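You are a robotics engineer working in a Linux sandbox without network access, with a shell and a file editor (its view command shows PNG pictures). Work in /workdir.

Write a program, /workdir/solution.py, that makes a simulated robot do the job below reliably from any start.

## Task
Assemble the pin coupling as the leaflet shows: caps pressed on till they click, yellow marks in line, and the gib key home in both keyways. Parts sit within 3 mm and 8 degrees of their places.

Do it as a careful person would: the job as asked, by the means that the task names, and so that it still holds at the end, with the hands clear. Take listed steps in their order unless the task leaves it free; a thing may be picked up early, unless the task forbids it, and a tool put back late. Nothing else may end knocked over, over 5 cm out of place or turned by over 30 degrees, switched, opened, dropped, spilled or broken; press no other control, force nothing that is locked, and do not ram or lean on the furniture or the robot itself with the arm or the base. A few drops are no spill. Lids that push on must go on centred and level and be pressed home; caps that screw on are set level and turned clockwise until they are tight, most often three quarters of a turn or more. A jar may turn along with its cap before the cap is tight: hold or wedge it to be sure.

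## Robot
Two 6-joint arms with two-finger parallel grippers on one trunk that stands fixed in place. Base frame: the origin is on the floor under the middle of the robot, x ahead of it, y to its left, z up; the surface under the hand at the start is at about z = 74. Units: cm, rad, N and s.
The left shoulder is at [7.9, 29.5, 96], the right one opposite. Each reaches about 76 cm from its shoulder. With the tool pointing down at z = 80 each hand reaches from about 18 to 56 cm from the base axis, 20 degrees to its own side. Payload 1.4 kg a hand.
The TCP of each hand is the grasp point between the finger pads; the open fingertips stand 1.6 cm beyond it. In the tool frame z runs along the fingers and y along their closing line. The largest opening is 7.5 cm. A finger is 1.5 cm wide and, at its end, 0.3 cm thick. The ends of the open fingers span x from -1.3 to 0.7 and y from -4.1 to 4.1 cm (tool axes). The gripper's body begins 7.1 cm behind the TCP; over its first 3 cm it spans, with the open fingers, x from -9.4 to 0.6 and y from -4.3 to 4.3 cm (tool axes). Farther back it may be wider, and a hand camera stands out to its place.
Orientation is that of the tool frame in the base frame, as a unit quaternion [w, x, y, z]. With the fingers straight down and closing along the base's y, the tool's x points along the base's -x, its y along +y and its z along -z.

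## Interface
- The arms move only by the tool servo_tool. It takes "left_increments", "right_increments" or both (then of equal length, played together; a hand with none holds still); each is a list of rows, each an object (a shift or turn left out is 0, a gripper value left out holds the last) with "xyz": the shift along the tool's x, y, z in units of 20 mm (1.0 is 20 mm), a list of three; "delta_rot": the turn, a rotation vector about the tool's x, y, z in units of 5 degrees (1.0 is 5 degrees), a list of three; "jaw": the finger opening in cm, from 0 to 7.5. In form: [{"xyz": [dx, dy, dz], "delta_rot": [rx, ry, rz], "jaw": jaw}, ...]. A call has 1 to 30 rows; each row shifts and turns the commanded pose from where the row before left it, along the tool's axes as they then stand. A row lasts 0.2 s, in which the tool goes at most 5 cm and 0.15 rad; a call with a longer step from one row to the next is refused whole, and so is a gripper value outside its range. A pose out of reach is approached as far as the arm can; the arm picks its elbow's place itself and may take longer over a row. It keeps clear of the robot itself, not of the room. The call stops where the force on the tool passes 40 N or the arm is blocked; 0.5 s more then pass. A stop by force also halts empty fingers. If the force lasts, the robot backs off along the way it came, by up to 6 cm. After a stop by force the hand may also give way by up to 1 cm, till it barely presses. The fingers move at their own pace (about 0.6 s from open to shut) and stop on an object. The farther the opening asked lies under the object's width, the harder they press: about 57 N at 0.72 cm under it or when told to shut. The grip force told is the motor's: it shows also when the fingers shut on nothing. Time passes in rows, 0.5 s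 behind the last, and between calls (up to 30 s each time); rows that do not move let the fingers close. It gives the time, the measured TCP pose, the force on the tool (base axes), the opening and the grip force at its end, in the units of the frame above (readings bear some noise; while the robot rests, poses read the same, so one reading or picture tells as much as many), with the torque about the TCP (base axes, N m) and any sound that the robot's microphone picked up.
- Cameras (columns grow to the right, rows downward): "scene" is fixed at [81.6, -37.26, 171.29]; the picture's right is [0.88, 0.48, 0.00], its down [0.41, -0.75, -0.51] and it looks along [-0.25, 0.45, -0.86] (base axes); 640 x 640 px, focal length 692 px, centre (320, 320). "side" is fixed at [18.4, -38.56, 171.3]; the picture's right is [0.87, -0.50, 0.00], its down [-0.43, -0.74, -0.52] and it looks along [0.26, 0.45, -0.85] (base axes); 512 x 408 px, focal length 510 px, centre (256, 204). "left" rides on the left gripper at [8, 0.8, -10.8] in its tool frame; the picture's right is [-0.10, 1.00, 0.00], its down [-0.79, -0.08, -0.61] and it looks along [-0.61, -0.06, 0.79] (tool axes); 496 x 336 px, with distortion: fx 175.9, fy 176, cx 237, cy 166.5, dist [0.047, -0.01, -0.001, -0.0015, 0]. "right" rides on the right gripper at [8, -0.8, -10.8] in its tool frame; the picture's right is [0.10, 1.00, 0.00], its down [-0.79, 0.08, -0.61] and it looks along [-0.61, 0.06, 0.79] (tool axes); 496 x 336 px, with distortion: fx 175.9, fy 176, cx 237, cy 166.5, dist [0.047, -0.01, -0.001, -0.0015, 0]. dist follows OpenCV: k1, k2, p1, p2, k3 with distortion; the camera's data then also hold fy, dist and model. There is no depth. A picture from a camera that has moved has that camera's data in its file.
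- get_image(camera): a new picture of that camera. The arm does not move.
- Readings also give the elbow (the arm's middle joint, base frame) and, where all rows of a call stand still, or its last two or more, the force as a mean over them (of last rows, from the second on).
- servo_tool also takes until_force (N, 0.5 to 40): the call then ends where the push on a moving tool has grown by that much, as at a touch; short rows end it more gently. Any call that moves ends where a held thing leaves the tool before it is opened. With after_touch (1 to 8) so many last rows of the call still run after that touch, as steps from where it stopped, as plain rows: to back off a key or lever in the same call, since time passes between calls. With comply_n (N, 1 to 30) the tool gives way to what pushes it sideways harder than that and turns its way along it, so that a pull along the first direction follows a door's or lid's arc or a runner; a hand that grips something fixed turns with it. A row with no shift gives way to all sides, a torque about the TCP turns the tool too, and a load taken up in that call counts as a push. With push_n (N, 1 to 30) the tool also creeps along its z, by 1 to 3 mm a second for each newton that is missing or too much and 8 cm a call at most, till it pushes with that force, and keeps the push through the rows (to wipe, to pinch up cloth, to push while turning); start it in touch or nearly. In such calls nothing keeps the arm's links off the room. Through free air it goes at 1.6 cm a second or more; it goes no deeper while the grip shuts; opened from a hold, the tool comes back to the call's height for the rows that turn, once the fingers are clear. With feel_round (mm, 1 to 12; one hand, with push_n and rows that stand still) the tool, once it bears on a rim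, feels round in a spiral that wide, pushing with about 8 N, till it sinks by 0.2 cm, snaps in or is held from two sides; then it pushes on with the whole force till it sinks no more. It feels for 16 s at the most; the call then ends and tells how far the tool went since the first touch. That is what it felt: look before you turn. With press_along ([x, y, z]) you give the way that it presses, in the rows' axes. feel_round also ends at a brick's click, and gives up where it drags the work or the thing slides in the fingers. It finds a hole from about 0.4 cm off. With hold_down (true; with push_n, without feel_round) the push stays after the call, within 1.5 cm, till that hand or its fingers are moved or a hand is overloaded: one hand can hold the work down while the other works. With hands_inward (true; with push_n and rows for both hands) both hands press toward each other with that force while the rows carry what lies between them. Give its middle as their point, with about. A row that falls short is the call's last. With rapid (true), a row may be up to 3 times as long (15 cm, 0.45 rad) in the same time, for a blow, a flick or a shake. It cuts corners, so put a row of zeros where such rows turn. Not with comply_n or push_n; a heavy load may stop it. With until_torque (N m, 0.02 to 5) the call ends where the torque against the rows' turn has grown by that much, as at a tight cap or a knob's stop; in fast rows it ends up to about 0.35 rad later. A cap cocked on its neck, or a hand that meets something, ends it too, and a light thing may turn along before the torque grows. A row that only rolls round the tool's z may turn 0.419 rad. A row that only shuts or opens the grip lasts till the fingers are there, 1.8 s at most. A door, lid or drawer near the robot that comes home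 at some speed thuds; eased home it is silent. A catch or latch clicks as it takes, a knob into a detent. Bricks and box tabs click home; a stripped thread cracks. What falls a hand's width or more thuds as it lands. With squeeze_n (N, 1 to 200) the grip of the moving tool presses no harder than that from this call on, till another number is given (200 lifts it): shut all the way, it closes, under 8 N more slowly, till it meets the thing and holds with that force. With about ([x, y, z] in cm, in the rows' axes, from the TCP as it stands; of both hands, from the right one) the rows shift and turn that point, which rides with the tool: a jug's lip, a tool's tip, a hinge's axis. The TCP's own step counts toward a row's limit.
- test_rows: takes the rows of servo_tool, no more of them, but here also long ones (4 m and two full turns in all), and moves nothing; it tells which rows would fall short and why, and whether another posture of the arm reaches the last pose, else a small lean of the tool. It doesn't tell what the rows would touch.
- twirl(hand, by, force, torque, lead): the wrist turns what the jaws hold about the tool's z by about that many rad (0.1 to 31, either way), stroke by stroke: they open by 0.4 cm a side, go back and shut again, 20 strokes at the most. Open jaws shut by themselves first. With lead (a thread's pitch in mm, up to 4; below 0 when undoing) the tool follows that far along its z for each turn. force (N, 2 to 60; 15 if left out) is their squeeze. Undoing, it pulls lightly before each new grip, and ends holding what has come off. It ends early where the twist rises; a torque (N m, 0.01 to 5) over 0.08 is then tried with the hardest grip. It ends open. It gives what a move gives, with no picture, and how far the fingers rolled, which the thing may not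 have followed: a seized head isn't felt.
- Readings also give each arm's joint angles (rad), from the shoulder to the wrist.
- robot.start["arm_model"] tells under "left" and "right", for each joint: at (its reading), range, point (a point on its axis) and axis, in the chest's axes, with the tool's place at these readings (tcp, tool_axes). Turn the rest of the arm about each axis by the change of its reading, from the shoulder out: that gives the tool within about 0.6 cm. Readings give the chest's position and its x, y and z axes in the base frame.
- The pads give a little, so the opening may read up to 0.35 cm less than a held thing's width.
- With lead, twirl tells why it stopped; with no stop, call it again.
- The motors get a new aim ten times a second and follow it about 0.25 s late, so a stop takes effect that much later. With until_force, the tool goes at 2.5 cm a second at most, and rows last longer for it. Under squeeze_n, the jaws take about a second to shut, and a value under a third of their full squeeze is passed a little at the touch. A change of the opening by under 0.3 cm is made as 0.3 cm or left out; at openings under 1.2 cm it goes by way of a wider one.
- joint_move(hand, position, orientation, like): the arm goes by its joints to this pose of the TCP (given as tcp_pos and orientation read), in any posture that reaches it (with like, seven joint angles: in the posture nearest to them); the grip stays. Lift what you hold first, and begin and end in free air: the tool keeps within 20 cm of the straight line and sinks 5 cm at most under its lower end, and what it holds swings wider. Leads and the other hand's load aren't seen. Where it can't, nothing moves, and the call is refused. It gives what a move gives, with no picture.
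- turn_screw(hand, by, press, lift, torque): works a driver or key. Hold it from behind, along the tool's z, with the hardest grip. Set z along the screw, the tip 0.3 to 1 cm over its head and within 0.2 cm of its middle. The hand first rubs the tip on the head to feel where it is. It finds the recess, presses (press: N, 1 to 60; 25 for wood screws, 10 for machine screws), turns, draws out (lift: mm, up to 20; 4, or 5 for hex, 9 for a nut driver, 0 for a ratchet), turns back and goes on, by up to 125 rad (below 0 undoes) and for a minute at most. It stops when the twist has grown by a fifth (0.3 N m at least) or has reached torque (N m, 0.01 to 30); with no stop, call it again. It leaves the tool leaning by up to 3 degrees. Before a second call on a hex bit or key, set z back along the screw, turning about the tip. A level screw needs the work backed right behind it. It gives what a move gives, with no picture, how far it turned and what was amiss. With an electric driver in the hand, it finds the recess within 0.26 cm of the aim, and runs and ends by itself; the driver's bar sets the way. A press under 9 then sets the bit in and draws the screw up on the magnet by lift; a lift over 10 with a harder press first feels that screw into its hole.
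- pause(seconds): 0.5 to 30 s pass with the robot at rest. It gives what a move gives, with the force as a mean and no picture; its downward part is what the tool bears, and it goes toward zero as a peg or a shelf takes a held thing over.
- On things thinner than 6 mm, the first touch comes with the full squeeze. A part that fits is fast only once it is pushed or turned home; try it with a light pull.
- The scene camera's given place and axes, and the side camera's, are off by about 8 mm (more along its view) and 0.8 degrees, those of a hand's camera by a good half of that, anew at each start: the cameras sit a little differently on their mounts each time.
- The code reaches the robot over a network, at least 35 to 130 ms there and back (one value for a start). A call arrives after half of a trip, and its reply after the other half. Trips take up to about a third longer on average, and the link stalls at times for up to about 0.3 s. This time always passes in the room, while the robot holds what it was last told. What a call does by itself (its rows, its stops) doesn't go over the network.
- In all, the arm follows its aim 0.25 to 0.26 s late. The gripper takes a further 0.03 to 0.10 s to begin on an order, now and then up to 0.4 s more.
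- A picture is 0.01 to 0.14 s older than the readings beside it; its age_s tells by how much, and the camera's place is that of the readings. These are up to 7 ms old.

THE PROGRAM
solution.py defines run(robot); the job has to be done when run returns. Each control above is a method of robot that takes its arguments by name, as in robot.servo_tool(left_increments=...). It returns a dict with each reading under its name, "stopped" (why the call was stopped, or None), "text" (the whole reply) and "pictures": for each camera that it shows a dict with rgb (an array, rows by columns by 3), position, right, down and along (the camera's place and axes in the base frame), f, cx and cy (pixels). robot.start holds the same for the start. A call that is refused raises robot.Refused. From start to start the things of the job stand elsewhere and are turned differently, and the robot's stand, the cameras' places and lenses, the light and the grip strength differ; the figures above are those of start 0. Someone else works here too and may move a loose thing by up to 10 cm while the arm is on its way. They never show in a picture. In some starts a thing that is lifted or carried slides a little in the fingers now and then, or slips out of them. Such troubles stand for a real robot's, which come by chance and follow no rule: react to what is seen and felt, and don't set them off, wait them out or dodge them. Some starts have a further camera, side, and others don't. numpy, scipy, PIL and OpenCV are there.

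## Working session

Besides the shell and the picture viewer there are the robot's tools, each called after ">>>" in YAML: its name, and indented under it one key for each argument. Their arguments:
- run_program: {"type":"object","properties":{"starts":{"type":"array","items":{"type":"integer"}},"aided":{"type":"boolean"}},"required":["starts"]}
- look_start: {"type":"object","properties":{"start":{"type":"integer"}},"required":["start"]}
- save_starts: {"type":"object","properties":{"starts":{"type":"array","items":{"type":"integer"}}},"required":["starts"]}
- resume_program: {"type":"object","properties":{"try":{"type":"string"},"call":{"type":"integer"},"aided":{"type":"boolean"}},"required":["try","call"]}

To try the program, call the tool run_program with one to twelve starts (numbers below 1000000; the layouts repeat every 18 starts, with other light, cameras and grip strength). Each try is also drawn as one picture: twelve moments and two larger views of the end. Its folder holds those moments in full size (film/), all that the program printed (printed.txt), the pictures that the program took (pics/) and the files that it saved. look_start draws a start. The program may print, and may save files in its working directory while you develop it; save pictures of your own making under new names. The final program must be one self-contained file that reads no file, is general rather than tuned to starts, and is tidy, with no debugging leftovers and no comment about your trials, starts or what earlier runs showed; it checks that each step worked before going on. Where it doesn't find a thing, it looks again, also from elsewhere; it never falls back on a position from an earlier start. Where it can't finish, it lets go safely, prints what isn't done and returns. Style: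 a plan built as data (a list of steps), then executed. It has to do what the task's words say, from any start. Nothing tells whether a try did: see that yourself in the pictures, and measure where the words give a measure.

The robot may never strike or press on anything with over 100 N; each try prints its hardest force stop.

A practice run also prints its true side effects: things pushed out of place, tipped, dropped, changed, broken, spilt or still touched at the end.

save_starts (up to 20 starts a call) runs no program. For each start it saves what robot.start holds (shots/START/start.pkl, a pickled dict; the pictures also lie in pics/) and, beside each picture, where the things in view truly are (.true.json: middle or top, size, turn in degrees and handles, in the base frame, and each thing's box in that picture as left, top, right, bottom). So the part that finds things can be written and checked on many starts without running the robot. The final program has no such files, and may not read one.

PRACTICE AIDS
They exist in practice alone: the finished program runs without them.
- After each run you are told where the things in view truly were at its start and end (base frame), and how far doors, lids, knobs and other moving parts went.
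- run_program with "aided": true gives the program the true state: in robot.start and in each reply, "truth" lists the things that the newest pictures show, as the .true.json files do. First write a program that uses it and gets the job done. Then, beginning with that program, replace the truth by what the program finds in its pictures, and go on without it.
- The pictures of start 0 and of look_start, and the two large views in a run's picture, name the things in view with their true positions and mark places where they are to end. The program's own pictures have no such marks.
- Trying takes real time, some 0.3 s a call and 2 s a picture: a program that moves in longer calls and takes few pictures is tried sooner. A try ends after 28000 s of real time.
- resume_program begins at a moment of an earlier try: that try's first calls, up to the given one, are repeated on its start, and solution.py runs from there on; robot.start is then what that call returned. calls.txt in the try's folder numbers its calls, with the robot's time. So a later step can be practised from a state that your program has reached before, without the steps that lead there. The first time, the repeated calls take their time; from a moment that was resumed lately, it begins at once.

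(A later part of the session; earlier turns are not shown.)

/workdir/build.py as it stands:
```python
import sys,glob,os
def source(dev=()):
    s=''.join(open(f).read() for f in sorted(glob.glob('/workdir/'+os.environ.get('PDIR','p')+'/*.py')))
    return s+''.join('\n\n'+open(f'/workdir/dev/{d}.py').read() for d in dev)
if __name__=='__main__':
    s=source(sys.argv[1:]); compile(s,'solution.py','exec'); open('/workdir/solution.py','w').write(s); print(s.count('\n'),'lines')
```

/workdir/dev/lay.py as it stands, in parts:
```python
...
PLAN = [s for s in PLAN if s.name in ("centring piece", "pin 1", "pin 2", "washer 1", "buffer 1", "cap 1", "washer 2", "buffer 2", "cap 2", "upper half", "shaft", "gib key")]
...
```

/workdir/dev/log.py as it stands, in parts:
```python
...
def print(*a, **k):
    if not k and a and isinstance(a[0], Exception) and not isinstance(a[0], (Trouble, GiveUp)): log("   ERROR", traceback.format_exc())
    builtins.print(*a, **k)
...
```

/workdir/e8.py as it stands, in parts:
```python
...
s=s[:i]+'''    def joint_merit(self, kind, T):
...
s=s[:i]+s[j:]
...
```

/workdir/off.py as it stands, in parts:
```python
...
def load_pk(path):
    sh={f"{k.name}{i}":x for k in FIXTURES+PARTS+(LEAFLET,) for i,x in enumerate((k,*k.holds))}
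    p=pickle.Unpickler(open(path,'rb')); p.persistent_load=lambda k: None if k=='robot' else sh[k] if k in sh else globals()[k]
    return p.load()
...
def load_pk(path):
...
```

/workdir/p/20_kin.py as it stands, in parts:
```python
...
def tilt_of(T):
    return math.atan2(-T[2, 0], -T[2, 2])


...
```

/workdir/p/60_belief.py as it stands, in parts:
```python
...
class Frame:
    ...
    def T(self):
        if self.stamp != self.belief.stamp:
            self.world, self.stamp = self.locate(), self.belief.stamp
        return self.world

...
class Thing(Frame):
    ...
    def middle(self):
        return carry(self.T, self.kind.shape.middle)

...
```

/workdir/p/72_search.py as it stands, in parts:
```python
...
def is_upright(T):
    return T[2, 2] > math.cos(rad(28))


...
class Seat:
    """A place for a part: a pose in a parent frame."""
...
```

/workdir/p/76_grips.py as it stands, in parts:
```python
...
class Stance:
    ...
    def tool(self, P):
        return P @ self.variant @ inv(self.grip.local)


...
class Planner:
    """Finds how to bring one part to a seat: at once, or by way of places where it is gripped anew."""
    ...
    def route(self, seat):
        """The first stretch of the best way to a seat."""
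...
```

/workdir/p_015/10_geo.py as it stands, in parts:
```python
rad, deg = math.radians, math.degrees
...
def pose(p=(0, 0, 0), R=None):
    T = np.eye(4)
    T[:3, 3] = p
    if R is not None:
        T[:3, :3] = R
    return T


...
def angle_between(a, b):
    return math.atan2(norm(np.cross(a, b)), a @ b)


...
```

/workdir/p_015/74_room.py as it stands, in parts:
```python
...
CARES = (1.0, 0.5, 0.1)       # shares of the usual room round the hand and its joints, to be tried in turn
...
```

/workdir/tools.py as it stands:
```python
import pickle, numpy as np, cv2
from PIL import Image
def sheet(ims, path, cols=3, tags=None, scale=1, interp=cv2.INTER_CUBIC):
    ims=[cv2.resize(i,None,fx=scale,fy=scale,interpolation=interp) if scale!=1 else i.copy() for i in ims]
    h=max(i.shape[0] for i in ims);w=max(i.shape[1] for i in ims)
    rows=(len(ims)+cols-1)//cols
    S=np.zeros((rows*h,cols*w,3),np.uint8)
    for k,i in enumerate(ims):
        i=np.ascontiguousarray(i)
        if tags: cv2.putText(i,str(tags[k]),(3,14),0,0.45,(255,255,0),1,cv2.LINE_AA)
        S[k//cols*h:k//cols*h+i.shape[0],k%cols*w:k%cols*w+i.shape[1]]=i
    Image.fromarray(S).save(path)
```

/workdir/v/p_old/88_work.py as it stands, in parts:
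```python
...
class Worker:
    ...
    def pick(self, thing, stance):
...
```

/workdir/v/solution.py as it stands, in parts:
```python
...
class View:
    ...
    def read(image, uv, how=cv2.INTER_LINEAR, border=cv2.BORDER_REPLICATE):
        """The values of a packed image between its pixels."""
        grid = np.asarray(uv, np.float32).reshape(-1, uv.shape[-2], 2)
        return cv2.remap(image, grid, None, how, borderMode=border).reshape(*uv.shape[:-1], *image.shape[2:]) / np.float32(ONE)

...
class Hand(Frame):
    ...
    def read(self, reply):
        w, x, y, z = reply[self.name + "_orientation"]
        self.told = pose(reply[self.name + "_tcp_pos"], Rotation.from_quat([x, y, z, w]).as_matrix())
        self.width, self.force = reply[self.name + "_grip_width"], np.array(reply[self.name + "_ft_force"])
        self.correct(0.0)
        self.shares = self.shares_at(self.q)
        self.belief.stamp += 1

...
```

```bash
cd /workdir; (timeout 570 python3 t10.py 0 1 2 3 4 5 6 7 8 > v/r1.txt 2>&1 & timeout 570 python3 t10.py 9 10 11 12 13 14 15 16 17 > v/r2.txt 2>&1; wait); cat v/r1.txt v/r2.txt | cut -c1-300
```

```text
Fit.__init__() missing 1 required positional argument: 'line'
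Fit.__init__() missing 1 required positional argument: 'line'
Fit.__init__() missing 1 required positional argument: 'line'
Fit.__init__() missing 1 required positional argument: 'line'
Fit.__init__() missing 1 required positional argument: 'line'
Fit.__init__() missing 1 required positional argument: 'line'
Fit.__init__() missing 1 required positional argument: 'line'
Fit.__init__() missing 1 required positional argument: 'line'
Fit.__init__() missing 1 required positional argument: 'line'
Fit.__init__() missing 1 required positional argument: 'line'
Fit.__init__() missing 1 required positional argument: 'line'
Fit.__init__() missing 1 required positional argument: 'line'
Fit.__init__() missing 1 required positional argument: 'line'
Fit.__init__() missing 1 required positional argument: 'line'
Fit.__init__() missing 1 required positional argument: 'line'
Fit.__init__() missing 1 required positional argument: 'line'
Fit.__init__() missing 1 required positional argument: 'line'
Fit.__init__() missing 1 required positional argument: 'line'
Fit.__init__() missing 1 required positional argument: 'line'
Fit.__init__() missing 1 required positional argument: 'line'
Fit.__init__() missing 1 required positional argument: 'line'
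Fit.__init__() missing 1 required positional argument: 'line'
Fit.__init__() missing 1 required positional argument: 'line'
Fit.__init__() missing 1 required positional argument: 'line'
Fit.__init__() missing 1 required positional argument: 'line'
Fit.__init__() missing 1 required positional argument: 'line'
Fit.__init__() missing 1 required positional argument: 'line'
Fit.__init__() missing 1 required positional argument: 'line'
Fit.__init__() missing 1 required positional argument: 'line'
Fit.__init__() missing 1 required positional argument: 'line'
Fit.__init__() missing 1 required positional argument: 'line'
Fit.__init__() missing 1 required positional argument: 'line'
Fit.__init__() missing 1 required positional argument: 'line'
Fit.__init__() missing 1 required positional argument: 'line'
Fit.__init__() missing 1 required positional argument: 'line'
Fit.__init__() missing 1 required positional argument: 'line'
Fit.__init__() missing 1 required positional argument: 'line'
Fit.__init__() missing 1 required positional argument: 'line'
Fit.__init__() missing 1 required positional argument: 'line'
Fit.__init__() missing 1 required positional argument: 'line'
Fit.__init__() missing 1 required positional argument: 'line'
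Fit.__init__() missing 1 required positional argument: 'line'
Fit.__init__() missing 1 required positional argument: 'line'
Fit.__init__() missing 1 required positional argument: 'line'
Fit.__init__() missing 1 required positional argument: 'line'
Fit.__init__() missing 1 required positional argument: 'line'
Fit.__init__() missing 1 required positional argument: 'line'
Fit.__init__() missing 1 required positional argument: 'line'
Fit.__init__() missing 1 required positional argument: 'line'
Fit.__init__() missing 1 required positional argument: 'line'
Fit.__init__() missing 1 required positional argument: 'line'
Fit.__init__() missing 1 required positional argument: 'line'
Fit.__init__() missing 1 required positional argument: 'line'
Fit.__init__() missing 1 required positional argument: 'line'
Fit.__init__() missing 1 required positional argument: 'line'
Fit.__init__() missing 1 required positional argument: 'line'
Fit.__init__() missing 1 required positional argument: 'line'
Fit.__init__() missing 1 required positional argument: 'line'
Fit.__init__() missing 1 required positional argument: 'line'
Fit.__init__() missing 1 required positional argument: 'line'
Fit.__init__() missing 1 required positional argument: 'line'
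Fit.__init__() missing 1 required positional argument: 'line'
Fit.__init__() missing 1 required positional argument: 'line'
Fit.__init__() missing 1 required positional argument: 'line'
Fit.__init__() missing 1 required positional argument: 'line'
Fit.__init__() missing 1 required positional argument: 'line'
Fit.__init__() missing 1 required positional argument: 'line'
Fit.__init__() missing 1 required positional argument: 'line'
Fit.__init__() missing 1 required positional argument: 'line'
Fit.__init__() missing 1 required positional argument: 'line'
Fit.__init__() missing 1 required positional argument: 'line'
Fit.__init__() missing 1 required positional argument: 'line'
Fit.__init__() missing 1 required positional argument: 'line'
Fit.__init__() missing 1 required positional argument: 'line'
Fit.__init__() missing 1 required positional argument: 'line'
Fit.__init__() missing 1 required positional argument: 'line'
Fit.__init__() missing 1 required positional argument: 'line'
Fit.__init__() missing 1 required positional argument: 'line'
Fit.__init__() missing 1 required positional argument: 'line'
Fit.__init__() missing 1 required positional argument: 'line'
Fit.__init__() missing 1 required positional argument: 'line'
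Fit.__init__() missing 1 required positional argument: 'line'
Fit.__init__() missing 1 required positional argument: 'line'
Fit.__init__() missing 1 required positional argument: 'line'
Fit.__init__() missing 1 required positional argument: 'line'
Fit.__init__() missing 1 required positional argument: 'line'
Fit.__init__() missing 1 required positional argument: 'line'
Fit.__init__() missing 1 required positional argument: 'line'
Fit.__init__() missing 1 required positional argument: 'line'
Fit.__init__() missing 1 required positional argument: 'line'
Fit.__init__() missing 1 required positional argument: 'line'
Fit.__init__() missing 1 required positional argument: 'line'
Fit.__init__() missing 1 required positional argument: 'line'
Fit.__init__() missing 1 required positional argument: 'line'
Fit.__init__() missing 1 required positional argument: 'line'
Fit.__init__() missing 1 required positional argument: 'line'
Fit.__init__() missing 1 required positional argument: 'line'
Fit.__init__() missing 1 required positional argument: 'line'
Fit.__init__() missing 1 required positional argument: 'line'
Fit.__init__() missing 1 required positional argument: 'line'
Fit.__init__() missing 1 required positional argument: 'line'
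Fit.__init__() missing 1 required positional argument: 'line'
Fit.__init__() missing 1 required positional argument: 'line'
Fit.__init__() missing 1 required positional argument: 'line'
Fit.__init__() missing 1 required positional argument: 'line'
Fit.__init__() missing 1 required positional argument: 'line'
Fit.__init__() missing 1 required positional argument: 'line'
Fit.__init__() missing 1 required positional argument: 'line'
Fit.__init__() missing 1 required positional argument: 'line'
Fit.__init__() missing 1 required positional argument: 'line'
Fit.__init__() missing 1 required positional argument: 'line'
Fit.__init__() missing 1 required positional argument: 'line'
Fit.__init__() missing 1 required positional argument: 'line'
Fit.__init__() missing 1 required positional argument: 'line'
Fit.__init__() missing 1 required positional argument: 'line'
Fit.__init__() missing 1 required positional argument: 'line'
Fit.__init__() missing 1 required positional argument: 'line'
Fit.__init__() missing 1 required positional argument: 'line'
Fit.__init__() missing 1 required positional argument: 'line'
Fit.__init__() missing 1 required positional argument: 'line'
Fit.__init__() missing 1 required positional argument: 'line'
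Fit.__init__() missing 1 required positional argument: 'line'
Fit.__init__() missing 1 required positional argument: 'line'
Fit.__init__() missing 1 required positional argument: 'line'
Fit.__init__() missing 1 required positional argument: 'line'
Fit.__init__() missing 1 required positional argument: 'line'
Fit.__init__() missing 1 required positional argument: 'line'
Fit.__init__() missing 1 required positional argument: 'line'
Fit.__init__() missing 1 required positional argument: 'line'
Fit.__init__() missing 1 required positional argument: 'line'
Fit.__init__() missing 1 required positional argument: 'line'
Fit.__init__() missing 1 required positional argument: 'line'
Fit.__init__() missing 1 required positional argument: 'line'
Fit.__init__() missing 1 required positional argument: 'line'
Fit.__init__() missing 1 required positional argument: 'line'
Fit.__init__() missing 1 required positional argument: 'line'
Fit.__init__() missing 1 required positional argument: 'line'
Fit.__init__() missing 1 required positional argument: 'line'
Fit.__init__() missing 1 required positional argument: 'line'
Fit.__init__() missing 1 required positional argument: 'line'
Fit.__init__() missing 1 required positional argument: 'line'
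Fit.__init__() missing 1 required positional argument: 'line'
Fit.__init__() missing 1 required positional argument: 'line'
Fit.__init__() missing 1 required positional argument: 'line'
Fit.__init__() missing 1 required positional argument: 'line'
Fit.__init__() missing 1 required positional argument: 'line'
Fit.__init__() missing 1 required positional argument: 'line'
Fit.__init__() missing 1 required positional argument: 'line'
Fit.__init__() missing 1 required positional argument: 'line'
Fit.__init__() missing 1 required positional argument: 'line'
Fit.__init__() missing 1 required positional argument: 'line'
Fit.__init__() missing 1 required positional argument: 'line'
Fit.__init__() missing 1 required positional argument: 'line'
Fit.__init__() missing 1 required positional argument: 'line'
Fit.__init__() missing 1 required positional argument: 'line'
Fit.__init__() missing 1 required positional argument: 'line'
Fit.__init__() missing 1 required positional argument: 'line'
Fit.__init__() missing 1 required positional argument: 'line'
Fit.__init__() missing 1 required positional argument: 'line'
Fit.__init__() missing 1 required positional argument: 'line'
Fit.__init__() missing 1 required positional argument: 'line'
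Fit.__init__() missing 1 required positional argument: 'line'
Fit.__init__() missing 1 required positional argument: 'line'
Fit.__init__() missing 1 required positional argument: 'line'
Fit.__init__() missing 1 required positional argument: 'line'
Fit.__init__() missing 1 required positional argument: 'line'
Fit.__init__() missing 1 required positional argument: 'line'
Fit.__init__() missing 1 required positional argument: 'line'
Fit.__init__() missing 1 required positional argument: 'line'
Fit.__init__() missing 1 required positional argument: 'line'
Fit.__init__() missing 1 required positional argument: 'line'
Fit.__init__() missing 1 required positional argument: 'line'
Fit.__init__() missing 1 required positional argument: 'line'
Fit.__init__() missing 1 required positional argument: 'line'
Fit.__init__() missing 1 required positional argument: 'line'
Fit.__init__() missing 1 required positional argument: 'line'
Fit.__init__() missing 1 required positional argument: 'line'
Fit.__init__() missing 1 required positional argument: 'line'
Fit.__init__() missing 1 required positional argument: 'line'
Fit.__init__() missing 1 required positional argument: 'line'
Fit.__init__() missing 1 required positional argument: 'line'
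Fit.__init__() missing 1 required positional argument: 'line'
Fit.__init__() missing 1 required positional argument: 'line'
Fit.__init__() missing 1 required positional argument: 'line'
Fit.__init__() missing 1 required positional argument: 'line'
Fit.__init__() missing 1 required positional argument: 'line'
Fit.__init__() missing 1 required positional argument: 'line'
Fit.__init__() missing 1 required positional argument: 'line'
Fit.__init__() missing 1 required positional argument: 'line'
Fit.__init__() missing 1 required positional argument: 'line'
Fit.__init__() missing 1 required positional argument: 'line'
Fit.__init__() missing 1 required positional argument: 'line'
Fit.__init__() missing 1 required positional argument: 'line'
Fit.__init__() missing 1 required positional argument: 'line'
Fit.__init__() missing 1 required positional argument: 'line'
Fit.__init__() missing 1 required positional argument: 'line'
Fit.__init__() missing 1 required positional argument: 'line'
Fit.__init__() missing 1 required positional argument: 'line'
Fit.__init__() missing 1 required positional argument: 'line'
Fit.__init__() missing 1 required positional argument: 'line'
Fit.__init__() missing 1 required positional argument: 'line'
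Fit.__init__() missing 1 required positional argument: 'line'
Fit.__init__() missing 1 required positional argument: 'line'
Fit.__init__() missing 1 required positional argument: 'line'
Fit.__init__() missing 1 required positional argument: 'line'
Fit.__init__() missing 1 required positional argument: 'line'
Fit.__init__() missing 1 required positional argument: 'line'
Fit.__init__() missing 1 required positional argument: 'line'
Fit.__init__() missing 1 required positional argument: 'line'
Fit.__init__() missing 1 required positional argument: 'line'
Fit.__init__() missing 1 required positional argument: 'line'
Fit.__init__() missing 1 required positional argument: 'line'
Fit.__init__() missing 1 required positional argument: 'line'
Fit.__init__() missing 1 required positional argument: 'line'
Fit.__init__() missing 1 required positional argument: 'line'
Fit.__init__() missing 1 required positional argument: 'line'
Fit.__init__() missing 1 required positional argument: 'line'
Fit.__init__() missing 1 required positional argument: 'line'
Fit.__init__() missing 1 required positional argument: 'line'
Fit.__init__() missing 1 required positional argument: 'line'
Fit.__init__() missing 1 required positional argument: 'line'
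Fit.__init__() missing 1 required positional argument: 'line'
Fit.__init__() missing 1 required positional argument: 'line'
Fit.__init__() missing 1 required positional argument: 'line'
Fit.__init__() missing 1 required positional argument: 'line'
Fit.__init__() missing 1 required positional argument: 'line'
Fit.__init__() missing 1 required positional argument: 'line'
Fit.__init__() missing 1 required positional argument: 'line'
Fit.__init__() missing 1 required positional argument: 'line'
Fit.__init__() missing 1 required positional argument: 'line'
Fit.__init__() missing 1 required positional argument: 'line'
Fit.__init__() missing 1 required positional argument: 'line'
Fit.__init__() missing 1 required positional argument: 'line'
Fit.__init__() missing 1 required positional argument: 'line'
Fit.__init__() missing 1 required positional argument: 'line'
Fit.__init__() missing 1 required positional argument: 'line'
Fit.__init__() missing 1 required positional argument: 'line'
Fit.__init__() missing 1 required positional argument: 'line'
Fit.__init__() missing 1 required positional argument: 'line'
Fit.__init__() missing 1 required positional argument: 'line'
Fit.__init__() missing 1 required positional argument: 'line'
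Fit.__init__() missing 1 required positional argument: 'line'
< truncated lines 243-1000 >
...uired positional argument: 'line'
Fit.__init__() missing 1 required positional argument: 'line'
Fit.__init__() missing 1 required positional argument: 'line'
Fit.__init__() missing 1 required positional argument: 'line'
Fit.__init__() missing 1 required positional argument: 'line'
Fit.__init__() missing 1 required positional argument: 'line'
Fit.__init__() missing 1 required positional argument: 'line'
Fit.__init__() missing 1 required positional argument: 'line'
Fit.__init__() missing 1 required positional argument: 'line'
Fit.__init__() missing 1 required positional argument: 'line'
Fit.__init__() missing 1 required positional argument: 'line'
Fit.__init__() missing 1 required positional argument: 'line'
Fit.__init__() missing 1 required positional argument: 'line'
Fit.__init__() missing 1 required positional argument: 'line'
Fit.__init__() missing 1 required positional argument: 'line'
Fit.__init__() missing 1 required positional argument: 'line'
Fit.__init__() missing 1 required positional argument: 'line'
Fit.__init__() missing 1 required positional argument: 'line'
Fit.__init__() missing 1 required positional argument: 'line'
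Fit.__init__() missing 1 required positional argument: 'line'
Fit.__init__() missing 1 required positional argument: 'line'
Fit.__init__() missing 1 required positional argument: 'line'
Fit.__init__() missing 1 required positional argument: 'line'
Fit.__init__() missing 1 required positional argument: 'line'
Fit.__init__() missing 1 required positional argument: 'line'
Fit.__init__() missing 1 required positional argument: 'line'
Fit.__init__() missing 1 required positional argument: 'line'
Fit.__init__() missing 1 required positional argument: 'line'
Fit.__init__() missing 1 required positional argument: 'line'
Fit.__init__() missing 1 required positional argument: 'line'
Fit.__init__() missing 1 required positional argument: 'line'
Fit.__init__() missing 1 required positional argument: 'line'
Fit.__init__() missing 1 required positional argument: 'line'
Fit.__init__() missing 1 required positional argument: 'line'
Fit.__init__() missing 1 required positional argument: 'line'
Fit.__init__() missing 1 required positional argument: 'line'
Fit.__init__() missing 1 required positional argument: 'line'
Fit.__init__() missing 1 required positional argument: 'line'
Fit.__init__() missing 1 required positional argument: 'line'
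Fit.__init__() missing 1 required positional argument: 'line'
Fit.__init__() missing 1 required positional argument: 'line'
Fit.__init__() missing 1 required positional argument: 'line'
Fit.__init__() missing 1 required positional argument: 'line'
Fit.__init__() missing 1 required positional argument: 'line'
Fit.__init__() missing 1 required positional argument: 'line'
Fit.__init__() missing 1 required positional argument: 'line'
Fit.__init__() missing 1 required positional argument: 'line'
Fit.__init__() missing 1 required positional argument: 'line'
Fit.__init__() missing 1 required positional argument: 'line'
Fit.__init__() missing 1 required positional argument: 'line'
Fit.__init__() missing 1 required positional argument: 'line'
Fit.__init__() missing 1 required positional argument: 'line'
Fit.__init__() missing 1 required positional argument: 'line'
Fit.__init__() missing 1 required positional argument: 'line'
Fit.__init__() missing 1 required positional argument: 'line'
Fit.__init__() missing 1 required positional argument: 'line'
Fit.__init__() missing 1 required positional argument: 'line'
Fit.__init__() missing 1 required positional argument: 'line'
Fit.__init__() missing 1 required positional argument: 'line'
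Fit.__init__() missing 1 required positional argument: 'line'
Fit.__init__() missing 1 required positional argument: 'line'
Fit.__init__() missing 1 required positional argument: 'line'
Fit.__init__() missing 1 required positional argument: 'line'
Fit.__init__() missing 1 required positional argument: 'line'
Fit.__init__() missing 1 required positional argument: 'line'
Fit.__init__() missing 1 required positional argument: 'line'
Fit.__init__() missing 1 required positional argument: 'line'
Fit.__init__() missing 1 required positional argument: 'line'
Fit.__init__() missing 1 required positional argument: 'line'
Fit.__init__() missing 1 required positional argument: 'line'
Fit.__init__() missing 1 required positional argument: 'line'
Fit.__init__() missing 1 required positional argument: 'line'
Fit.__init__() missing 1 required positional argument: 'line'
Fit.__init__() missing 1 required positional argument: 'line'
Fit.__init__() missing 1 required positional argument: 'line'
Fit.__init__() missing 1 required positional argument: 'line'
Fit.__init__() missing 1 required positional argument: 'line'
Fit.__init__() missing 1 required positional argument: 'line'
Fit.__init__() missing 1 required positional argument: 'line'
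Fit.__init__() missing 1 required positional argument: 'line'
Fit.__init__() missing 1 required positional argument: 'line'
Fit.__init__() missing 1 required positional argument: 'line'
Fit.__init__() missing 1 required positional argument: 'line'
Fit.__init__() missing 1 required positional argument: 'line'
Fit.__init__() missing 1 required positional argument: 'line'
Fit.__init__() missing 1 required positional argument: 'line'
Fit.__init__() missing 1 required positional argument: 'line'
Fit.__init__() missing 1 required positional argument: 'line'
Fit.__init__() missing 1 required positional argument: 'line'
Fit.__init__() missing 1 required positional argument: 'line'
Fit.__init__() missing 1 required positional argument: 'line'
Fit.__init__() missing 1 required positional argument: 'line'
Fit.__init__() missing 1 required positional argument: 'line'
Fit.__init__() missing 1 required positional argument: 'line'
Fit.__init__() missing 1 required positional argument: 'line'
Fit.__init__() missing 1 required positional argument: 'line'
Fit.__init__() missing 1 required positional argument: 'line'
Fit.__init__() missing 1 required positional argument: 'line'
Fit.__init__() missing 1 required positional argument: 'line'
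Fit.__init__() missing 1 required positional argument: 'line'
Fit.__init__() missing 1 required positional argument: 'line'
Fit.__init__() missing 1 required positional argument: 'line'
Fit.__init__() missing 1 required positional argument: 'line'
Fit.__init__() missing 1 required positional argument: 'line'
10 cpu 253 sim 1049 calls 317 pics 276 apart 5.3 ['centring piece: the centring piece could not be put in', 'pin 1: the pin could not be put in', 'pin 2: the pin could not be put in', 'pin 3: the pin could not be put in', 'pin 4: the pin could not be put in', 'washer 1: the washer could not be put i
Fit.__init__() missing 1 required positional argument: 'line'
Fit.__init__() missing 1 required positional argument: 'line'
Fit.__init__() missing 1 required positional argument: 'line'
Fit.__init__() missing 1 required positional argument: 'line'
Fit.__init__() missing 1 required positional argument: 'line'
Fit.__init__() missing 1 required positional argument: 'line'
Fit.__init__() missing 1 required positional argument: 'line'
Fit.__init__() missing 1 required positional argument: 'line'
Fit.__init__() missing 1 required positional argument: 'line'
Fit.__init__() missing 1 required positional argument: 'line'
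Fit.__init__() missing 1 required positional argument: 'line'
Fit.__init__() missing 1 required positional argument: 'line'
Fit.__init__() missing 1 required positional argument: 'line'
Fit.__init__() missing 1 required positional argument: 'line'
Fit.__init__() missing 1 required positional argument: 'line'
Fit.__init__() missing 1 required positional argument: 'line'
Fit.__init__() missing 1 required positional argument: 'line'
Fit.__init__() missing 1 required positional argument: 'line'
Fit.__init__() missing 1 required positional argument: 'line'
Fit.__init__() missing 1 required positional argument: 'line'
Fit.__init__() missing 1 required positional argument: 'line'
Fit.__init__() missing 1 required positional argument: 'line'
Fit.__init__() missing 1 required positional argument: 'line'
Fit.__init__() missing 1 required positional argument: 'line'
Fit.__init__() missing 1 required positional argument: 'line'
Fit.__init__() missing 1 required positional argument: 'line'
Fit.__init__() missing 1 required positional argument: 'line'
Fit.__init__() missing 1 required positional argument: 'line'
Fit.__init__() missing 1 required positional argument: 'line'
Fit.__init__() missing 1 required positional argument: 'line'
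Fit.__init__() missing 1 required positional argument: 'line'
Fit.__init__() missing 1 required positional argument: 'line'
Fit.__init__() missing 1 required positional argument: 'line'
Fit.__init__() missing 1 required positional argument: 'line'
Fit.__init__() missing 1 required positional argument: 'line'
Fit.__init__() missing 1 required positional argument: 'line'
Fit.__init__() missing 1 required positional argument: 'line'
Fit.__init__() missing 1 required positional argument: 'line'
Fit.__init__() missing 1 required positional argument: 'line'
Fit.__init__() missing 1 required positional argument: 'line'
Fit.__init__() missing 1 required positional argument: 'line'
Fit.__init__() missing 1 required positional argument: 'line'
Fit.__init__() missing 1 required positional argument: 'line'
Fit.__init__() missing 1 required positional argument: 'line'
Fit.__init__() missing 1 required positional argument: 'line'
Fit.__init__() missing 1 required positional argument: 'line'
Fit.__init__() missing 1 required positional argument: 'line'
Fit.__init__() missing 1 required positional argument: 'line'
Fit.__init__() missing 1 required positional argument: 'line'
Fit.__init__() missing 1 required positional argument: 'line'
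Fit.__init__() missing 1 required positional argument: 'line'
Fit.__init__() missing 1 required positional argument: 'line'
Fit.__init__() missing 1 required positional argument: 'line'
Fit.__init__() missing 1 required positional argument: 'line'
Fit.__init__() missing 1 required positional argument: 'line'
Fit.__init__() missing 1 required positional argument: 'line'
Fit.__init__() missing 1 required positional argument: 'line'
Fit.__init__() missing 1 required positional argument: 'line'
Fit.__init__() missing 1 required positional argument: 'line'
Fit.__init__() missing 1 required positional argument: 'line'
Fit.__init__() missing 1 required positional argument: 'line'
Fit.__init__() missing 1 required positional argument: 'line'
Fit.__init__() missing 1 required positional argument: 'line'
Fit.__init__() missing 1 required positional argument: 'line'
Fit.__init__() missing 1 required positional argument: 'line'
Fit.__init__() missing 1 required positional argument: 'line'
Fit.__init__() missing 1 required positional argument: 'line'
Fit.__init__() missing 1 required positional argument: 'line'
Fit.__init__() missing 1 required positional argument: 'line'
Fit.__init__() missing 1 required positional argument: 'line'
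Fit.__init__() missing 1 required positional argument: 'line'
Fit.__init__() missing 1 required positional argument: 'line'
Fit.__init__() missing 1 required positional argument: 'line'
Fit.__init__() missing 1 required positional argument: 'line'
Fit.__init__() missing 1 required positional argument: 'line'
Fit.__init__() missing 1 required positional argument: 'line'
Fit.__init__() missing 1 required positional argument: 'line'
Fit.__init__() missing 1 required positional argument: 'line'
Fit.__init__() missing 1 required positional argument: 'line'
Fit.__init__() missing 1 required positional argument: 'line'
Fit.__init__() missing 1 required positional argument: 'line'
Fit.__init__() missing 1 required positional argument: 'line'
Fit.__init__() missing 1 required positional argument: 'line'
Fit.__init__() missing 1 required positional argument: 'line'
Fit.__init__() missing 1 required positional argument: 'line'
Fit.__init__() missing 1 required positional argument: 'line'
Fit.__init__() missing 1 required positional argument: 'line'
Fit.__init__() missing 1 required positional argument: 'line'
Fit.__init__() missing 1 required positional argument: 'line'
Fit.__init__() missing 1 required positional argument: 'line'
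Fit.__init__() missing 1 required positional argument: 'line'
Fit.__init__() missing 1 required positional argument: 'line'
Fit.__init__() missing 1 required positional argument: 'line'
Fit.__init__() missing 1 required positional argument: 'line'
Fit.__init__() missing 1 required positional argument: 'line'
Fit.__init__() missing 1 required positional argument: 'line'
Fit.__init__() missing 1 required positional argument: 'line'
Fit.__init__() missing 1 required positional argument: 'line'
Fit.__init__() missing 1 required positional argument: 'line'
Fit.__init__() missing 1 required positional argument: 'line'
Fit.__init__() missing 1 required positional argument: 'line'
Fit.__init__() missing 1 required positional argument: 'line'
Fit.__init__() missing 1 required positional argument: 'line'
Fit.__init__() missing 1 required positional argument: 'line'
Fit.__init__() missing 1 required positional argument: 'line'
Fit.__init__() missing 1 required positional argument: 'line'
Fit.__init__() missing 1 required positional argument: 'line'
Fit.__init__() missing 1 required positional argument: 'line'
Fit.__init__() missing 1 required positional argument: 'line'
Fit.__init__() missing 1 required positional argument: 'line'
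Fit.__init__() missing 1 required positional argument: 'line'
Fit.__init__() missing 1 required positional argument: 'line'
Fit.__init__() missing 1 required positional argument: 'line'
Fit.__init__() missing 1 required positional argument: 'line'
Fit.__init__() missing 1 required positional argument: 'line'
Fit.__init__() missing 1 required positional argument: 'line'
Fit.__init__() missing 1 required positional argument: 'line'
Fit.__init__() missing 1 required positional argument: 'line'
Fit.__init__() missing 1 required positional argument: 'line'
Fit.__init__() missing 1 required positional argument: 'line'
Fit.__init__() missing 1 required positional argument: 'line'
Fit.__init__() missing 1 required positional argument: 'line'
Fit.__init__() missing 1 required positional argument: 'line'
Fit.__init__() missing 1 required positional argument: 'line'
Fit.__init__() missing 1 required positional argument: 'line'
Fit.__init__() missing 1 required positional argument: 'line'
Fit.__init__() missing 1 required positional argument: 'line'
Fit.__init__() missing 1 required positional argument: 'line'
Fit.__init__() missing 1 required positional argument: 'line'
Fit.__init__() missing 1 required positional argument: 'line'
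Fit.__init__() missing 1 required positional argument: 'line'
Fit.__init__() missing 1 required positional argument: 'line'
Fit.__init__() missing 1 required positional argument: 'line'
```

```bash
cd /workdir; grep -n "Fit(" t10.py | cut -c1-220; sed -i -E 's/(Fit\(.*)(False|True)\)/\1\2,None)/' t10.py; grep -n "Fit(" t10.py | cut -c1-220
```

```text
9:        def __missing__(s,k): return Fit(k.T,k.T,0,0,1,0,False)
9:        def __missing__(s,k): return Fit(k.T,k.T,0,0,1,0,False,None)
```

```bash
cd /workdir; (timeout 400 python3 t10.py 0 1 4 5 8 > v/r1.txt 2>&1 & timeout 400 python3 t10.py 10 12 15 6 7 > v/r2.txt 2>&1; wait); cat v/r1.txt v/r2.txt | uniq | cut -c1-200 | head -30
```

```text
0 cpu 15 sim 442 calls 262 pics 294 apart 5.7 []
1 cpu 20 sim 443 calls 272 pics 304 apart 5.2 ['pin 4: no pin can be found or reached']
the fingers missed the pin
4 cpu 44 sim 838 calls 421 pics 341 apart 5.5 ['pin 4: the pin could not be put in']
5 cpu 18 sim 442 calls 260 pics 290 apart 5.4 []
8 cpu 25 sim 500 calls 280 pics 296 apart 5.3 []
10 cpu 17 sim 481 calls 284 pics 303 apart 5.0 []
12 cpu 16 sim 441 calls 269 pics 298 apart 5.2 []
15 cpu 15 sim 471 calls 283 pics 307 apart 4.8 []
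6 cpu 14 sim 450 calls 272 pics 301 apart 5.4 []
no way for the right hand
7 cpu 15 sim 440 calls 263 pics 289 apart 5.8 []
```

```bash
cd /workdir; cat t10.py | cut -c1-250; timeout 400 python3 t10.py -v 4 2>&1 | grep -E "PICK pin|PUT pin|TROUBLE|SEARCHED|FOUND" | cut -c1-130 | head -24;  timeout 400 python3 t10.py -v 1 2>&1 | grep -E "PICK pin|PUT pin|TROUBLE|FOUND" | cut -c1-130 | head -12
```

```text
"blind dry run: planning and travel only"
exec(open('/workdir/t9.py').read().split("if __name__")[0])
import traceback,pickle
OFFLINE=True
V='-v' in sys.argv
class Dummy:
    class seen_t(dict):
        def __contains__(s,k): return True
        def __missing__(s,k): return Fit(k.T,k.T,0,0,1,0,False,None)
    def __init__(s): s.seen=Dummy.seen_t(); s.eye=np.zeros(3)
def dry(i):
    S=scene_of(i); rob=Fake(S.robot.start); S.robot=rob; rob.n=0; rob.clock=0; rob.pics=0
    st=rob.servo_tool; W=Worker.__new__(Worker); W.scene=S; W.motion=Motion(rob,S); W.lookout=Lookout(S,W.motion); rob.least=9
    def servo(**kw):
        n=[k for k in SIDES if k+'_increments' in kw][0]; h=S.hands[n]; assert 0<len(kw[n+'_increments'])<=30
        r=st(**kw); rob.n+=1; rob.clock=r['clock']; r['text']=''; r['stopped']=None; rob.last=r
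        if r[n+'_grip_width']==0: r[n+'_grip_width']=rob.r[n+'_grip_width']=rob.hold.width
        if 'push_n' in kw: r['heard']='snap'
        rob.least=min(rob.least,balls_gap(S.hands['left'].balls(),S.hands['right'].balls()))
        return r
    rob.servo_tool=servo
    def look(*a,**k): rob.pics+=1; return Dummy()
    S.look=look; Search.worth=lambda s:(2,1); Search.joint_merit=lambda *a,**k:0; Lookout.survey=lambda s,swing=0:None
    def grasp(t,stance): rob.hold=stance.grip.hold; Worker.grasp(W,t,stance)
    W.grasp=grasp
    def lower(hand,T,force,**k): return Motion.lower(W.motion,hand,shifted(T,Z) if hand.held else T,force,**k)
    W.motion.lower=lower
    W.lookout.find_keyway=lambda t:len(list(islice(W.lookout.circle(t,carry(t.T,(0,0,5.5))),3)))==3 or print('few views')
    DEV['robot']=rob
    def lose(t):
        tilt=deg(angle_between(t.T[:3,2],Z)); rests=[r for r in t.kind.rests if r>=0]; r=min([r for r in rests if r>=tilt-3] or rests[-1:]) if tilt>40 else 0
        T=resting(t.kind,t.middle,TABLE,0,r,deg(azimuth(t.T[:3,2]))); t.reset(T,level_spread(T,.1,2)); t.depth=0; t.checked=False
    S.lose=lose
    def inspect(t):
        if not t.depth: lose(t)
        n=len(list(islice(W.lookout.circle(t,t.middle),3))); t.checked=True
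        if n<3: print('few views',n)
    W.lookout.inspect=inspect
    for t in S.things: t.checked=True; t.merit=1.8
    base=S.all(BASE)[0]; done={'lower half':base}; t0=time.time(); bad=[]
    for step in PLAN:
        try: carry_out(W,step,done)
        except GiveUp as e:
            bad.append(f'{step.name}: {e}')
            for h in S.hands.values():
                if h.held: S.forget(h.held); h.held=None
            t=S.add(step.kind,pose(step.at),spread_of(.1,.1,.1,1,1,1),done[step.on]); t.state='seated'; done[step.name]=t
    W.stand_down()
    print(i,'cpu',round(time.time()-t0),'sim',round(rob.clock),'calls',rob.n,'pics',rob.pics,'apart',round(rob.least,1),bad,flush=True)
DEV={}
if V: exec(open('/workdir/dev/log.py').read())
if '-l' in sys.argv: exec(open('/workdir/dev/lay.py').read())
for i in sys.argv[1:]:
    if i[0]!='-': dry(int(i))
[12 20s] PICK pin [45.01  7.23 74.52] lying left tilt 25 head -0 open 2.4 cost 1.2
[19 30s] PUT pin [31.11 -1.93 75.06] () None
[26 51s] PICK pin [31.14 -1.89 75.06] lying left tilt 51 head -60 open 2.4 cost 3.7
[33 63s]    TROUBLE the fingers missed the pin
[36 76s] PICK pin [ 45.3  -13.    74.75]  right tilt 33 head 20 open 2.4 cost 0.9
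[43 87s] PUT pin [53.53 -8.61 77.87] (1.3,) lower half
[49 97s] PICK pin [31.14 -1.89 75.06] lying left tilt 51 head -60 open 2.4 cost 3.7
[56 106s]    TROUBLE the fingers missed the pin
[60 121s] PICK pin [41.1 -5.6 74. ]  right tilt 25 head 32 open 2.4 cost 0.3
[67 133s] PUT pin [ 53.53 -13.42  77.87] (1.3,) lower half
[73 143s] PICK pin [31.14 -1.89 75.06] lying left tilt 51 head -60 open 2.4 cost 3.7
[80 153s]    TROUBLE the fingers missed the pin
[84 168s] PICK pin [37. -6. 74.]  right tilt 15 head 33 open 2.4 cost 0.3
[91 180s] PUT pin [48.72 -8.61 77.87] (1.3,) lower half
[97 192s] PICK pin [31.14 -1.89 75.06] lying left tilt 46 head -60 open 2.4 cost 3.4
[104 202s]    TROUBLE the fingers missed the pin
[108 217s] PICK pin [31.14 -1.89 75.06] lying left tilt 46 head -60 open 2.4 cost 6.4
[115 229s]    TROUBLE the fingers missed the pin
[118 242s] PICK pin [31.14 -1.89 75.06] lying left tilt 46 head -82 open 3.07 cost 7.9
[125 254s]    TROUBLE the fingers missed the pin
[128 266s] PICK pin [31.14 -1.89 75.06] lying left tilt 51 head -60 open 2.4 cost 10.2
[135 279s]    TROUBLE the fingers missed the pin
[138 291s] PICK pin [31.14 -1.89 75.06] lying left tilt 46 head -82 open 3.07 cost 11.8
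[145 304s]    TROUBLE the fingers missed the pin
[12 19s] PICK pin [62.2  3.  74. ]  left tilt 40 head -22 open 2.4 cost 1.1
[18 26s] PUT pin [53.49  6.4  77.86] (1.3,) lower half
[23 33s] PICK pin [41.6  8.7 74. ]  left tilt 25 head -33 open 2.4 cost 0.3
[29 41s] PUT pin [53.48  1.59 77.86] (1.3,) lower half
[34 48s] PICK pin [29.3 29.2 74. ]  left tilt 15 head -39 open 2.4 cost 0.3
[40 57s] PUT pin [48.68  6.41 77.87] (1.3,) lower half
```

```bash
cd /workdir; cat > t105.py <<'EOF'
from off import *
import glob
for path in sorted(glob.glob('runs/01[345]_*/state_*_centringpiece.pkl')):
    W,done=load_pk(path); S=W.scene; S.shunned=[]; S.empty=[]
    for th in S.things:
        if th.state=='loose' and th.kind.holds and not is_upright(th.T) and th.merit>1.1:
            step=[s for s in PLAN if s.kind is th.kind][0]; seat=Seat(done[step.on],pose(step.at),step.rims,step.bite) if step.on in done else None
            if not seat: continue
            out=[]
            for care in CARES:
                r=Planner(S,th,care).route(seat)
                out.append(r.pick and f"{'D' if r.seat is seat else 'S' if r.seat.T[2,2]>.8 else 'B'} t{deg(tilt_of(r.pick.tool(th.T))):.0f} c{r.cost:.1f} z{r.pick.grip.hold.pinch[2]}")
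            print(path.split('/')[1],th.kind.name,th.middle.round(0),round(deg(angle_between(th.T[:3,2],Z))),out,flush=True)
EOF
timeout 500 python3 t105.py 2>&1 | tail -20
```

```text
013_start76 pin [43.  7. 75.] 90 ['B t5 c5.2 z2.8', 'B t15 c1.7 z2.8', 'B t15 c1.5 z2.8']
013_start84 centring piece [52. 12. 75.] 41 ['S t33 c1.1 z1.33', 'S t33 c1.1 z1.33', 'S t33 c1.1 z1.33']
014_start84 centring piece [52. 12. 75.] 41 ['S t33 c1.1 z1.33', 'S t33 c1.1 z1.33', 'S t33 c1.1 z1.33']
015_start100 centring piece [60. 19. 75.] 43 ['S t33 c3.1 z1.33', 'S t33 c3.1 z1.33', 'S t33 c3.1 z1.33']
015_start94 pin [43.  8. 75.] 75 ['B t25 c1.4 z2.8', 'D t-5 c4.9 z2.8', 'D t-5 c4.6 z2.8']
```

```bash
cd /workdir; python3 build.py rec log snap goon lay && cp -r p p_016 && python3 -c "import ast;ast.parse(open('solution.py').read())"; df -h /workdir | tail -1; du -sh runs
```

```text
2945 lines
/dev/vda        252G   18G   65G  21% /
15G	runs
```

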